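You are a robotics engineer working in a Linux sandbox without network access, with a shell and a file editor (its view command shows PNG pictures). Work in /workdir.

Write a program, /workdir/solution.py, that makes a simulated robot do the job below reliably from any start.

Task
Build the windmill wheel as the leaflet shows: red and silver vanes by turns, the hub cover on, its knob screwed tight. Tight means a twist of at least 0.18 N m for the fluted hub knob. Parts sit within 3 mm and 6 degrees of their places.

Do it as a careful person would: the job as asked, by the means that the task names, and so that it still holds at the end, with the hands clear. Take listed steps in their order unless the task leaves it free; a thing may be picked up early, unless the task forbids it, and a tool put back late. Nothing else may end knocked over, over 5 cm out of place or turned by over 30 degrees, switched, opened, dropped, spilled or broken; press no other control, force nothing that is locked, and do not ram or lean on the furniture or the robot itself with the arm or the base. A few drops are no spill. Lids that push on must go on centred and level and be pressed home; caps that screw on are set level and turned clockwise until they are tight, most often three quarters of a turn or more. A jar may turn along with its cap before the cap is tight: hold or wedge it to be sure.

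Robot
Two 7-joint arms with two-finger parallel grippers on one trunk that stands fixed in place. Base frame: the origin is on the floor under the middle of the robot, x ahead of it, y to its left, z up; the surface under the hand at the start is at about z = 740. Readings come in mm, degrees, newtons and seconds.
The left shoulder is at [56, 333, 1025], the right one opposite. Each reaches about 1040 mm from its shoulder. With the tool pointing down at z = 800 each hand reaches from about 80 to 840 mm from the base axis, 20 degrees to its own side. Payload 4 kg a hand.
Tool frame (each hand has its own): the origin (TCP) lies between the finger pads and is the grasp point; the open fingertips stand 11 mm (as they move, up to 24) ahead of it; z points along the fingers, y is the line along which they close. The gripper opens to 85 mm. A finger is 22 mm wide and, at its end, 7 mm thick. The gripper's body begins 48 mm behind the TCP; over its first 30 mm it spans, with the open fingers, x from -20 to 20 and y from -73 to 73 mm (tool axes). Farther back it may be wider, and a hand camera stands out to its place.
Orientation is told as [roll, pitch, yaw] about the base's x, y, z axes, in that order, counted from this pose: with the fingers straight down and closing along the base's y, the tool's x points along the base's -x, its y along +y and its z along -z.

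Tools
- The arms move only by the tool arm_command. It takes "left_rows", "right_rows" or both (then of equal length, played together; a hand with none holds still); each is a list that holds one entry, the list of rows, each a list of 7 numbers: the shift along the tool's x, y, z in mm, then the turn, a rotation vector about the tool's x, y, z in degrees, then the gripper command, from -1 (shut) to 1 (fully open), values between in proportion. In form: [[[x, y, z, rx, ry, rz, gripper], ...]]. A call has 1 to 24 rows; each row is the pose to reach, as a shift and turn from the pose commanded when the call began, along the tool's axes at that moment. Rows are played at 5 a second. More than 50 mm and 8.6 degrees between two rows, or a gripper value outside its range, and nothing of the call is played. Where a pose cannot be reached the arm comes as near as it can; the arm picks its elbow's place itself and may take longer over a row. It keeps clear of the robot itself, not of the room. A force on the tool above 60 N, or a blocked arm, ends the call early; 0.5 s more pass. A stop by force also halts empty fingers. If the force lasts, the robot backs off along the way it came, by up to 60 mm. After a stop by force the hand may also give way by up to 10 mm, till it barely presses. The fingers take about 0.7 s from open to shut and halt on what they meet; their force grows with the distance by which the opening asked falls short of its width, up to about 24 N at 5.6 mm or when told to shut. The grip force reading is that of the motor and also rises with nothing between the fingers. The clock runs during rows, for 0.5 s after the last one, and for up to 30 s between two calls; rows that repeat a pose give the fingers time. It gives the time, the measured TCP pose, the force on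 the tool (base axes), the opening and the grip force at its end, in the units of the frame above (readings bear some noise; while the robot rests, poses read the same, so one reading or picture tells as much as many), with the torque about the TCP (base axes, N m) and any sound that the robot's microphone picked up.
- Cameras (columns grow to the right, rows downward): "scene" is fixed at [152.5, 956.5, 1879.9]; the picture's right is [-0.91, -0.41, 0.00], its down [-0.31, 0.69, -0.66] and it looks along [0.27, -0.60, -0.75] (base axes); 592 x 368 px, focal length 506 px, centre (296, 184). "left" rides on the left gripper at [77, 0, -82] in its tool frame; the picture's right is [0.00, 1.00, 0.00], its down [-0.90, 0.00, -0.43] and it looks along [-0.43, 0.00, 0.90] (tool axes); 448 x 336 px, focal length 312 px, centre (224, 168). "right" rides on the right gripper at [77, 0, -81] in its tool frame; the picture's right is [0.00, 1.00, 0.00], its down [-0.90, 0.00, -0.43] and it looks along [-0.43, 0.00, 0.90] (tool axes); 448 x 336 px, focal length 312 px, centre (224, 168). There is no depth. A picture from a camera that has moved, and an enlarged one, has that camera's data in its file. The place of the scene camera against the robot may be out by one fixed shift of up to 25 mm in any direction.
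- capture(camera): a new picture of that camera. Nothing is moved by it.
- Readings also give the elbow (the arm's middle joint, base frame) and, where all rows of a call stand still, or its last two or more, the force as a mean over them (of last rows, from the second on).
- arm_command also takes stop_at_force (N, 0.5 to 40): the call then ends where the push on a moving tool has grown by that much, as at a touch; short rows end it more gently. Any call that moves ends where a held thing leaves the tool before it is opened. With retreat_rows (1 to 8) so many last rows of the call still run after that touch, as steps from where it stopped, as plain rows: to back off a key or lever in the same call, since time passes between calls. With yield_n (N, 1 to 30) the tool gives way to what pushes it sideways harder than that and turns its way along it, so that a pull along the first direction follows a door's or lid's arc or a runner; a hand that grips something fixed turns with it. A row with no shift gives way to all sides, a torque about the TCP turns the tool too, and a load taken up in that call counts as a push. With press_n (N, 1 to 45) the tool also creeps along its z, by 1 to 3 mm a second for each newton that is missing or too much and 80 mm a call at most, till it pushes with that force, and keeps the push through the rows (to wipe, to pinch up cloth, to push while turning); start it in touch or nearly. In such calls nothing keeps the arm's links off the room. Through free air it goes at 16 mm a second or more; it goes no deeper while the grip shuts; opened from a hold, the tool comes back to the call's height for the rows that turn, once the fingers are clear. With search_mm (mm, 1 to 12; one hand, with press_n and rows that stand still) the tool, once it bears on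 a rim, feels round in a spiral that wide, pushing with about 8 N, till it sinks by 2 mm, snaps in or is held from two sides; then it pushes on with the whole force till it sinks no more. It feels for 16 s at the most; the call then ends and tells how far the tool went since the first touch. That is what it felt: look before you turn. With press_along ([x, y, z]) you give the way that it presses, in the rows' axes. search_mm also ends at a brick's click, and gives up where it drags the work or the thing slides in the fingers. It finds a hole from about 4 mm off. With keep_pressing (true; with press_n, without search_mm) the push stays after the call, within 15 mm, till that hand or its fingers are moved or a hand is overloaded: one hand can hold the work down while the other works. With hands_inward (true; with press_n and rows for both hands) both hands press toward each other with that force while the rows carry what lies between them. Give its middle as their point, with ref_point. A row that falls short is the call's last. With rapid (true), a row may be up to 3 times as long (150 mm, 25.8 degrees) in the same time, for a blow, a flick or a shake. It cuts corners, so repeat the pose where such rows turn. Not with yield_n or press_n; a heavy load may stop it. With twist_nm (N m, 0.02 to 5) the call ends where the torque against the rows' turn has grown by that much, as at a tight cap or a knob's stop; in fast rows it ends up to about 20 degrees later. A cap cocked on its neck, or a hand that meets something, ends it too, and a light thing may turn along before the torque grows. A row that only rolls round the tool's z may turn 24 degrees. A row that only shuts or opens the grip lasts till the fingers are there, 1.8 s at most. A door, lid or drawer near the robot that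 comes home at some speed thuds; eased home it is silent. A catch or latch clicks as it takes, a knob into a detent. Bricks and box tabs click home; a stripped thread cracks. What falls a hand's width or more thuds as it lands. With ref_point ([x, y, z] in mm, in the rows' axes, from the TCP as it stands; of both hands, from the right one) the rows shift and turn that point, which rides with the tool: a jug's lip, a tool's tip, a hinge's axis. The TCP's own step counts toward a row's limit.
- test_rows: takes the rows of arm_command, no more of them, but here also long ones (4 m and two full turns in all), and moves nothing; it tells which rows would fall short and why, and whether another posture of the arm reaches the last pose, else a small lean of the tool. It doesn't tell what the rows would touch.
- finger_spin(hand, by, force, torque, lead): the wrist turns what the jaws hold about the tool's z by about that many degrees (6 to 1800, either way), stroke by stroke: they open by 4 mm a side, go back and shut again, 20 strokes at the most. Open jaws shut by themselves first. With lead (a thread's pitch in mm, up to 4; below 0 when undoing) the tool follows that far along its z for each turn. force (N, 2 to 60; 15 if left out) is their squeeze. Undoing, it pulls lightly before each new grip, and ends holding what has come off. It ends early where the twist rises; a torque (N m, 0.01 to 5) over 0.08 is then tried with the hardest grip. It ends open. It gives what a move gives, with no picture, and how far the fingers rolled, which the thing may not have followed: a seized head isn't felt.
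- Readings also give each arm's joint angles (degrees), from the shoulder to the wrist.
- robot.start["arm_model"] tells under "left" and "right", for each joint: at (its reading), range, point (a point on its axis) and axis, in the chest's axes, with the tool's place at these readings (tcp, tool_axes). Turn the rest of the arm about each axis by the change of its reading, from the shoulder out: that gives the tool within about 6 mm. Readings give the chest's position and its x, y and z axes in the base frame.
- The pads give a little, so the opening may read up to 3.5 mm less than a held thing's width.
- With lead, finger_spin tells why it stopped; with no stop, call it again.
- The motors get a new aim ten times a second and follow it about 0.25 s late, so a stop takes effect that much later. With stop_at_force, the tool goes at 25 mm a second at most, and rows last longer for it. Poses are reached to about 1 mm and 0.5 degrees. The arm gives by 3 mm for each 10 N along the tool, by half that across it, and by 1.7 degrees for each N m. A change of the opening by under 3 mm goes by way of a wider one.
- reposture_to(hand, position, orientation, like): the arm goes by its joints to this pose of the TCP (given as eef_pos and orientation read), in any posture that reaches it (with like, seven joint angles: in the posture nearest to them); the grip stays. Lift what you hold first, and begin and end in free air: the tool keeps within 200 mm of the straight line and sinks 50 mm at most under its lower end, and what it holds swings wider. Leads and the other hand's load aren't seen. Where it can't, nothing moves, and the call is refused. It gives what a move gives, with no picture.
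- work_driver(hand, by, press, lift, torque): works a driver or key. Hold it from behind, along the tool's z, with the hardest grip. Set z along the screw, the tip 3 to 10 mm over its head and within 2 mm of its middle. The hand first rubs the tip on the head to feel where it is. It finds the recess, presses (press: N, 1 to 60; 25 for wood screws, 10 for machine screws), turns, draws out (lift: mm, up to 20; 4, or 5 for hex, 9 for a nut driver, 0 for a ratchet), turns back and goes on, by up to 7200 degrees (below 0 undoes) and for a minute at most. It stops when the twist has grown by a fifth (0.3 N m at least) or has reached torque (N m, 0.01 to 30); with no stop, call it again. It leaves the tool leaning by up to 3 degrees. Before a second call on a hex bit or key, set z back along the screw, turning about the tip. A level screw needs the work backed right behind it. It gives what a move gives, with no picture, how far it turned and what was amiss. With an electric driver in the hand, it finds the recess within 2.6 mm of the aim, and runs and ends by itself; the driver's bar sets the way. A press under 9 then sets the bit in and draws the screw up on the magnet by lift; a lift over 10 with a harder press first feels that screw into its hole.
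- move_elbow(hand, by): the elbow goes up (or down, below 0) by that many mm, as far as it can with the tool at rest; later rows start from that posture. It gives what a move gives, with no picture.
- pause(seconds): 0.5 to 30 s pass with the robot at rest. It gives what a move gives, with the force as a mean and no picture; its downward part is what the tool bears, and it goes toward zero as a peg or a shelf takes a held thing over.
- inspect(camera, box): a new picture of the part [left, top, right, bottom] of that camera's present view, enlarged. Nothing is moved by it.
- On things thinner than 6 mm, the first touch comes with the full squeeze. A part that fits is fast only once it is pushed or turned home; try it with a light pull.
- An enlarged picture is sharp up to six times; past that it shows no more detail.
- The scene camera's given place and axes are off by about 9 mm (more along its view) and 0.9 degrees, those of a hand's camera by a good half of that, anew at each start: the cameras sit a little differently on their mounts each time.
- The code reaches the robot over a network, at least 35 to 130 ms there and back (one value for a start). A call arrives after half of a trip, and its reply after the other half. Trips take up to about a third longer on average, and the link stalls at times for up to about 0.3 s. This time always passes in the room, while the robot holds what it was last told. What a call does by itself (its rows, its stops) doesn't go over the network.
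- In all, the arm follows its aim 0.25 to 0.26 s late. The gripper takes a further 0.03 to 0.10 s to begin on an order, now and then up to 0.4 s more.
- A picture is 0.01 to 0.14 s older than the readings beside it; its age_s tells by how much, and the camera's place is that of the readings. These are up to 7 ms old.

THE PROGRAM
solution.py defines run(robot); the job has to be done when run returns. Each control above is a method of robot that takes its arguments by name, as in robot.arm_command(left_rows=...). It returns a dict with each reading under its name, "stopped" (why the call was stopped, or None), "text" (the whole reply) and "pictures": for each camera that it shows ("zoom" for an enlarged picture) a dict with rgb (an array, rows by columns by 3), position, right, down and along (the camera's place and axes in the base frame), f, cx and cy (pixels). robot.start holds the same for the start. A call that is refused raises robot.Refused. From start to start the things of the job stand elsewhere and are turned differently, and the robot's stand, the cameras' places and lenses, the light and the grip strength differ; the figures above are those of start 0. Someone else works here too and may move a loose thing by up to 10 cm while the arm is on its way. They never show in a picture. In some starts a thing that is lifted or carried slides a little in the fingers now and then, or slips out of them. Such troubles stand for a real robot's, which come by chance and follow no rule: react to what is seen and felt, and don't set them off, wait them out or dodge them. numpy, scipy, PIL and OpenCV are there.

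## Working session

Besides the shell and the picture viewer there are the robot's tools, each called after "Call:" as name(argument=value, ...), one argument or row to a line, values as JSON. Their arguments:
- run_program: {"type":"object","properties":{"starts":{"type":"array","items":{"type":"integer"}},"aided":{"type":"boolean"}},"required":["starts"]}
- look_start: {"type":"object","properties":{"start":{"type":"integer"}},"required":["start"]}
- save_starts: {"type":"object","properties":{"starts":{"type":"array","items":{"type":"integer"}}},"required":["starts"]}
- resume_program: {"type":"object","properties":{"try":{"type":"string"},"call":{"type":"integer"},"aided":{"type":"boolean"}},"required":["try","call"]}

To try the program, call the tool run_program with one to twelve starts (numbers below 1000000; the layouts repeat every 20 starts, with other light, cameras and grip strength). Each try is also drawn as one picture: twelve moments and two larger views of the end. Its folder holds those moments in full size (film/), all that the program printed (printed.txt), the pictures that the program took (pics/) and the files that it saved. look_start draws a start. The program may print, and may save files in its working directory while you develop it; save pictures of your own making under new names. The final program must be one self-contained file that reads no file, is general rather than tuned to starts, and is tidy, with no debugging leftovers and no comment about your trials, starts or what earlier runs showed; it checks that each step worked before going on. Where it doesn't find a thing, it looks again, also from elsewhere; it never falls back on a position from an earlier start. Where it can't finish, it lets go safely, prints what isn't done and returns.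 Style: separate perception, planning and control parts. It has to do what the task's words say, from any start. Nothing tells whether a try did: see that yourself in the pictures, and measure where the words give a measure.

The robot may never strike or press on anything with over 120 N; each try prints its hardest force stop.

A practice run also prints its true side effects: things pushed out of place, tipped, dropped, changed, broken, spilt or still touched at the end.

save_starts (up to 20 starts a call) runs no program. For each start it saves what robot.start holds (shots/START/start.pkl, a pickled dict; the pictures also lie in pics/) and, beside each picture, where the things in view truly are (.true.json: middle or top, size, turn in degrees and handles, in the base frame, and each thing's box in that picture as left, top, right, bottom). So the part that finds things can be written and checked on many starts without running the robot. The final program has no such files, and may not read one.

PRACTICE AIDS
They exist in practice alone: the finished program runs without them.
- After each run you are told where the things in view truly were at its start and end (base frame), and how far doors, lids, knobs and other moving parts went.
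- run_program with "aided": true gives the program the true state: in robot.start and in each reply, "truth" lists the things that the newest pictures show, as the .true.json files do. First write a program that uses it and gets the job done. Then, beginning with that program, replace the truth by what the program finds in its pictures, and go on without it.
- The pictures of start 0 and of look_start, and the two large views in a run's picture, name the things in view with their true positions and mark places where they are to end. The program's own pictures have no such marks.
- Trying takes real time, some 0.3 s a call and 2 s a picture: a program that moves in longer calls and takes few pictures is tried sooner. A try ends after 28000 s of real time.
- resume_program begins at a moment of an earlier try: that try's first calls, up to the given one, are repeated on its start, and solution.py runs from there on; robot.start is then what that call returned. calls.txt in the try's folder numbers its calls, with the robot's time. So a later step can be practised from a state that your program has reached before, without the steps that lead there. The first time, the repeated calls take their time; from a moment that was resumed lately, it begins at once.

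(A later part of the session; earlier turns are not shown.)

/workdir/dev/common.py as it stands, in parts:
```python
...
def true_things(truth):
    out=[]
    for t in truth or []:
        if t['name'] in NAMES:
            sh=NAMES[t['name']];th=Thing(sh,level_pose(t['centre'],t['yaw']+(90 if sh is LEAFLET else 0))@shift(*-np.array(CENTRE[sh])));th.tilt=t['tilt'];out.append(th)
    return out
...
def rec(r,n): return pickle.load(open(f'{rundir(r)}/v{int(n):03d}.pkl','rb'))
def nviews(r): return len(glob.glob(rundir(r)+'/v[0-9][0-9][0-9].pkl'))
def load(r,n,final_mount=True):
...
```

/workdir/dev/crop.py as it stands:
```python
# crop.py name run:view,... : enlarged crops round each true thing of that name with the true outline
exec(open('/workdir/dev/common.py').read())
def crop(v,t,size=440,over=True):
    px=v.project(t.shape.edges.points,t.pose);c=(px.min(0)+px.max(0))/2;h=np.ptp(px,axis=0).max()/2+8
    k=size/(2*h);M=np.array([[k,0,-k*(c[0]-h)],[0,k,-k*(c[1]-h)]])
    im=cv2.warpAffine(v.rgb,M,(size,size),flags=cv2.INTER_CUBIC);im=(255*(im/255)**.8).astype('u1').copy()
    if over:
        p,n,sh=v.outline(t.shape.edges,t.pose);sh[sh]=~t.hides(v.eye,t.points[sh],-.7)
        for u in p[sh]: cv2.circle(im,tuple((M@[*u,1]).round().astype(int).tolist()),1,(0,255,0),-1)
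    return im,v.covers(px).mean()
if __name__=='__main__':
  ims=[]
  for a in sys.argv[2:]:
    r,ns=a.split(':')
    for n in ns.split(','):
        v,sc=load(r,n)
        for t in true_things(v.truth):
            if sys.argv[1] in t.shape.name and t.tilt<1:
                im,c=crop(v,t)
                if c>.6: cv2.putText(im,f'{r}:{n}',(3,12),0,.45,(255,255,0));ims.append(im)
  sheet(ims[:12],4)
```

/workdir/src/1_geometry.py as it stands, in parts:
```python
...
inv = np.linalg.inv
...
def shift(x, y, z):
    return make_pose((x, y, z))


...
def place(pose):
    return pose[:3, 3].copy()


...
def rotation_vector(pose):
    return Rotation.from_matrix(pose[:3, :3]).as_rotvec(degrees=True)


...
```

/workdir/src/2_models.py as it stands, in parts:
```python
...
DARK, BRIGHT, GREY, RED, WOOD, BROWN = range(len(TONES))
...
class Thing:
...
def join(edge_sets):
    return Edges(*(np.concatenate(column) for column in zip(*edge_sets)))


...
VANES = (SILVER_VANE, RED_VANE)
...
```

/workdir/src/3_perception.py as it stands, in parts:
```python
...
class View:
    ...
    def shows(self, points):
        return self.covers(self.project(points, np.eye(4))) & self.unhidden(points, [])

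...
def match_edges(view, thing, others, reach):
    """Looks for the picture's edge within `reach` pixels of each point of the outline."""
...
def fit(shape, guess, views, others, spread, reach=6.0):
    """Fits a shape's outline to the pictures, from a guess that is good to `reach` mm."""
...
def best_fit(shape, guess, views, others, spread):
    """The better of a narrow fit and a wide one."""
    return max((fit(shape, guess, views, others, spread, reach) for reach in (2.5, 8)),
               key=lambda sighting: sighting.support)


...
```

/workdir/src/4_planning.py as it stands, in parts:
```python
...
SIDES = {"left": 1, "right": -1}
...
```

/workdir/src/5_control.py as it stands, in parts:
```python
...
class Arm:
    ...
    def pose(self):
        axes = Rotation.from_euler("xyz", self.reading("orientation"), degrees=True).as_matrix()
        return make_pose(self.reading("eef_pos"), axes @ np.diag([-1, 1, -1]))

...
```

View /workdir/v/a.png

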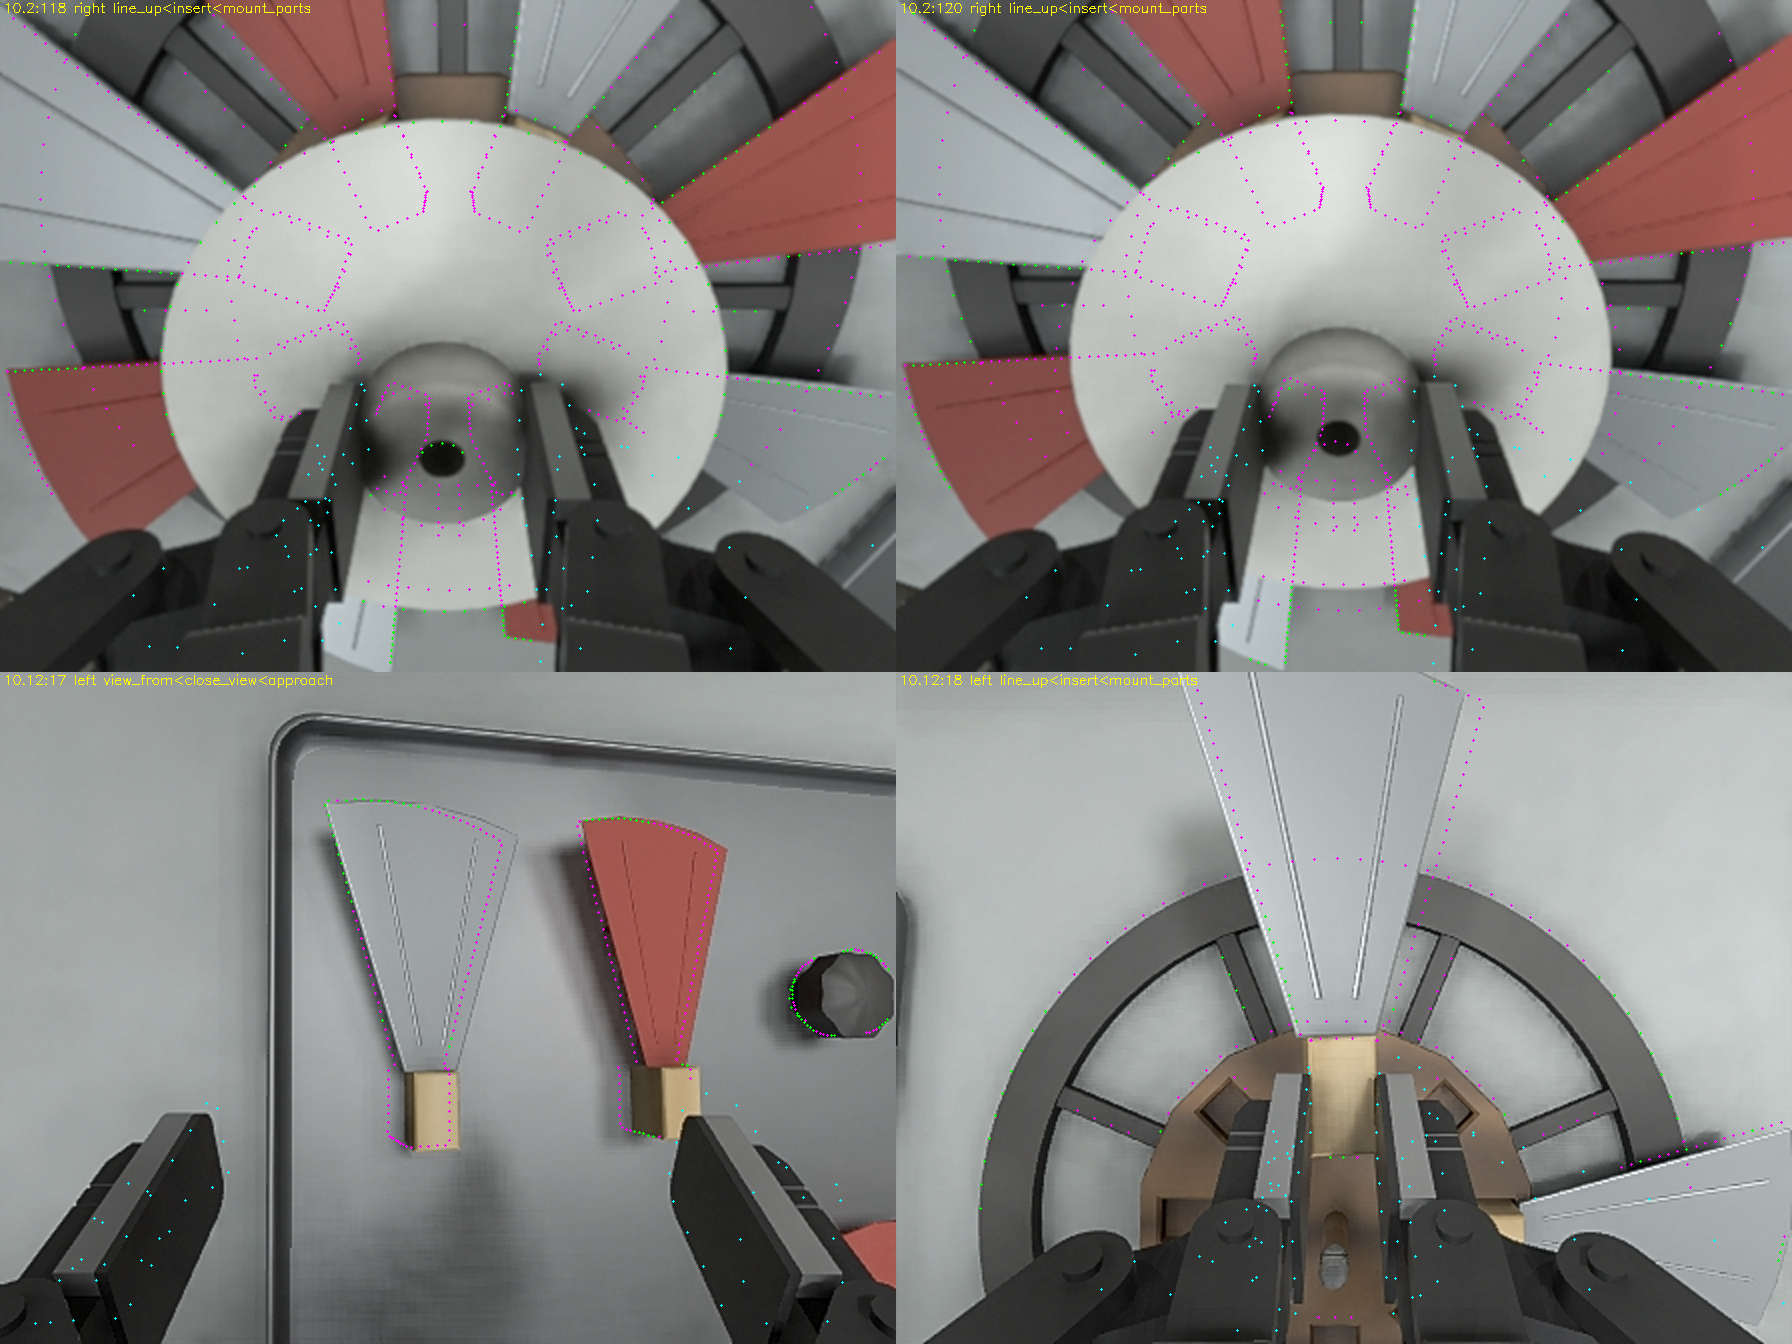

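```bash
cd /workdir && cat > /tmp/m.py <<'EOF'
exec(open('/workdir/dev/common.py').read())
for r in ('10.2','10.0','10.12'):
  for n in range(nviews(r)):
    d=rec(r,n)
    if 'line_up' in d['where']:
        v,sc=load(r,n);tips=shift(0,0,18 if v.load.shape in VANES else 14)
        b=best_fit(v.load.shape,d['tool']@v.load.pose,[v],[],(5,1,5,2,8,2));p=inv(d['tool'])@b.pose
        print(r,n,v.load.shape.name,round(b.support,2),place(p@tips)-place(v.load.pose@tips),rotation_vector(p@inv(v.load.pose)))
EOF
python /tmp/m.py | awk 'NR<=24 || (NR>=36 && NR<=62)'
```

```text
10.2 26 silver vane 0.85 [-1.65 -1.07 -0.26] [-1.17 -1.42 -0.07]
10.2 33 silver vane 0.76 [ 0.99 -0.54 -1.29] [0.94 0.52 0.72]
10.2 36 silver vane 0.75 [ 0.74  0.86 -0.09] [-0.76 -3.66 -0.12]
10.2 41 silver vane 0.82 [-0.01  1.   -0.93] [ 0.71 -0.56  0.35]
10.2 44 red vane 0.76 [-0.09  1.6   0.48] [ 1.13  0.39 -0.06]
10.2 47 red vane 0.85 [ 0.56 -0.21 -2.6 ] [-0.99 -0.1   0.06]
10.2 50 red vane 0.87 [-0.3   0.14  0.09] [ 0.27 -3.54  0.08]
10.2 53 red vane 0.86 [-0.97 -0.22  0.75] [-0.51  0.72 -0.24]
10.2 58 hub cover 0.89 [-0.24  0.07 -0.29] [ 0.37  0.38 -0.  ]
10.2 60 hub cover 0.88 [-0.22 -0.28  0.23] [-0.03 -0.01  0.  ]
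10.2 62 hub cover 0.88 [ 0.21  0.15 -0.92] [-0.07 -0.05 -0.  ]
10.2 64 hub cover 0.87 [-0.34 -0.08  1.03] [-0.19  0.08 -0.  ]
10.2 67 hub cover 0.88 [-0.45  0.12 -0.43] [-0.25  0.24 -0.  ]
10.2 69 hub cover 0.9 [ 0.39 -0.33  9.49] [ 0.06 -0.48  0.  ]
10.2 71 hub cover 0.89 [ 0.84 -0.23 -0.2 ] [ 0.07 -0.09  0.  ]
10.2 73 hub cover 0.89 [-0.83  0.18  0.25] [-0.05 -0.12 -0.  ]
10.2 76 hub cover 0.89 [ 0.03 -0.33 -0.25] [-0.08  0.15  0.  ]
10.2 78 hub cover 0.89 [-0.02 -0.07 -0.15] [ 0.01 -0.01 -0.  ]
10.2 80 hub cover 0.86 [ 0.1   0.32 -0.09] [ 0.01 -0.04 -0.  ]
10.2 82 hub cover 0.91 [-0.55 -0.45  8.29] [-0.12 -0.28 -0.  ]
10.2 87 hub cover 0.88 [-0.21 -0.32  3.12] [-0.12  0.09  0.  ]
10.2 89 hub cover 0.87 [-0.04  0.04 -0.09] [-0.03 -0.06 -0.  ]
10.2 91 hub cover 0.86 [ 0.33 -0.22 -0.19] [-0.02 -0.02 -0.  ]
10.2 93 hub cover 0.89 [-0.48  0.68 -0.14] [ 0.04 -0.07 -0.  ]
10.0 14 silver vane 0.83 [ 2.13  0.74 -3.16] [ 0.95 -0.28  0.06]
10.0 17 silver vane 0.84 [ 0.35  0.5  -0.31] [-0.27 -2.07  0.13]
10.0 20 silver vane 0.82 [-1.37 -0.95 -0.19] [-0.57  1.83 -0.32]
10.0 23 silver vane 0.8 [ 3.41 -0.58 -2.64] [-0.52  1.15 -0.16]
10.0 26 red vane 0.89 [-0.83  0.35  0.32] [ 0.09  0.19 -0.04]
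10.0 29 red vane 0.9 [ 1.05 -0.12 -1.16] [0.73 0.21 0.06]
10.0 32 red vane 0.83 [ 2.    0.59 -2.42] [ 0.65 -0.08 -0.1 ]
10.0 35 red vane 0.86 [ 2.38 -0.78 -3.62] [ 0.14 -0.19 -0.42]
10.0 38 hub cover 0.88 [-4.79 -0.07  2.35] [ 0.82 13.04 -0.08]
10.12 15 silver vane 0.83 [ 1.22  0.11 -2.21] [1.11 0.26 0.03]
10.12 18 silver vane 0.84 [-0.63 -1.37  4.22] [3.45 3.23 0.36]
10.12 21 silver vane 0.87 [ 1.32 -0.14 -1.21] [ 1.79 -1.18  0.85]
10.12 22 silver vane 0.87 [ 0.1   0.4  -0.27] [ 0.53 -3.76  0.32]
10.12 23 silver vane 0.88 [-0.11 -0.2  -0.22] [0.33 0.45 0.16]
10.12 25 silver vane 0.84 [ 0.54  0.15 -1.5 ] [ 0.5  -4.57 -0.15]
10.12 26 silver vane 0.85 [-0.41  0.45 -0.3 ] [ 0.37 -2.58 -0.13]
10.12 27 silver vane 0.86 [-0.04  0.42 -1.11] [ 0.05 -2.   -0.23]
10.12 29 silver vane 0.86 [-0.19  0.42 -0.75] [ 0.3  -3.97 -0.09]
10.12 30 silver vane 0.85 [-0.48  0.09 -0.36] [ 0.26 -2.27 -0.19]
10.12 31 silver vane 0.86 [-0.13  0.08 -0.06] [ 0.05 -0.84  0.07]
10.12 33 silver vane 0.86 [ 0.36  0.61 -0.79] [-0.95 -1.49  0.16]
10.12 34 silver vane 0.86 [ 0.52 -0.01 -0.68] [-0.87 -1.01 -0.4 ]
10.12 35 silver vane 0.86 [-0.46 -0.21  0.07] [-0.69 -0.86 -0.34]
10.12 37 silver vane 0.87 [-0.21  0.31 -1.36] [-0.3  -1.71 -0.25]
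10.12 38 silver vane 0.86 [-0.22  0.12  0.6 ] [ 0.07 -4.51 -0.17]
10.12 39 silver vane 0.87 [-1.29  0.13  0.67] [-0.04 -1.53 -0.07]
10.12 41 silver vane 0.87 [ 0.38  0.4  -1.99] [-0.05 -1.49 -0.02]
```

```bash
cd /workdir && cat > dev/bias.py <<'EOF'
# residuals of the outline by edge group, with z and tilt held at the truth
exec(open('/workdir/dev/common.py').read())
import collections
for r in sys.argv[1:]:
  R=collections.defaultdict(list)
  for n in range(min(nviews(r),60)):
    d=rec(r,n)
    if 'close_view' not in d['where']: continue
    v,sc=load(r,n);T=true_things(v.truth)
    for t in T:
        if t.shape in VANES and t.tilt==0 and v.shows(t.points).mean()>.97:
            t.pose[2,3]=round(t.pose[2,3]);O=[o for o in T if o is not t]
            s=fit(t.shape,t.pose,[v],O,(3,3,.01,.01,.01,3),2.5);m=match_edges(v,Thing(t.shape,s.pose),O,2)
            for p,o,w,tn in zip(m.points,m.offsets,m.weights,m.tones):
                if w<.6: continue
                if tn==WOOD: g='blk_'+('top' if p[2]>23.9 else 'bot' if p[2]<.1 else 'up')+('' if .1<p[2]<23.9 else '_side' if abs(p[1])>6.9 else '_front' if p[0]>0 else '_rear')
                else: g=t.shape.name[:3]+('_tip' if p[0]>94.3 else '_hi' if p[1]>0 else '_lo')+('' if p[0]>94.3 else '_far' if p[0]>50 else '_near')
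                R[d['side'],g].append(o)
  for side in SIDES: print(r,side,' '.join(f'{g}:{np.mean(a):.2f}' for (s,g),a in sorted(R.items()) if s==side and len(a)>8))
EOF
python dev/bias.py 10.2 10.0 10.12; python dev/crop.py vane 10.12:17,19,14 10.0:14,16,17,26 10.2:27
```

```text
10.2 left blk_top_rear:-0.63 blk_top_side:-0.30 blk_up:-0.13 red_hi_far:0.30 red_hi_near:0.15 red_lo_far:0.34 red_lo_near:0.19 red_tip:0.14 sil_hi_far:-0.35 sil_hi_near:-0.16 sil_lo_far:-0.48 sil_lo_near:-0.43 sil_tip:-0.24
10.2 right blk_top_rear:-0.65 blk_top_side:-0.12 blk_up:-0.62 red_hi_far:0.02 red_hi_near:-0.02 red_lo_far:-0.03 red_lo_near:0.08 red_tip:-0.05 sil_hi_far:-0.16 sil_hi_near:0.03 sil_lo_far:0.07 sil_lo_near:-0.04 sil_tip:0.03
10.0 left blk_bot_side:-0.29 blk_top_rear:-1.05 blk_top_side:-0.18 blk_up:-0.26 red_hi_far:-0.04 red_hi_near:-0.06 red_lo_far:-0.02 red_lo_near:-0.16 red_tip:-0.08 sil_hi_far:-0.20 sil_hi_near:-0.15 sil_lo_far:-0.25 sil_lo_near:-0.12 sil_tip:-0.15
10.0 right blk_top_rear:-0.58 blk_top_side:-0.17 blk_up:-0.16 red_hi_far:0.23 red_hi_near:0.25 red_lo_far:0.32 red_lo_near:0.17 red_tip:0.12 sil_hi_far:-0.07 sil_hi_near:-0.13 sil_lo_far:-0.23 sil_lo_near:-0.16 sil_tip:-0.12
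10.12 left blk_top_rear:-0.31 blk_top_side:-0.17 sil_hi_far:-0.04 sil_hi_near:-0.10 sil_lo_far:-0.01 sil_lo_near:-0.17 sil_tip:-0.11
10.12 right blk_bot_side:-0.20 blk_top_rear:-0.66 blk_top_side:-0.20 blk_up:-0.39 sil_hi_far:-0.32 sil_hi_near:-0.32 sil_lo_far:-0.52 sil_lo_near:-0.75 sil_tip:-0.63
```

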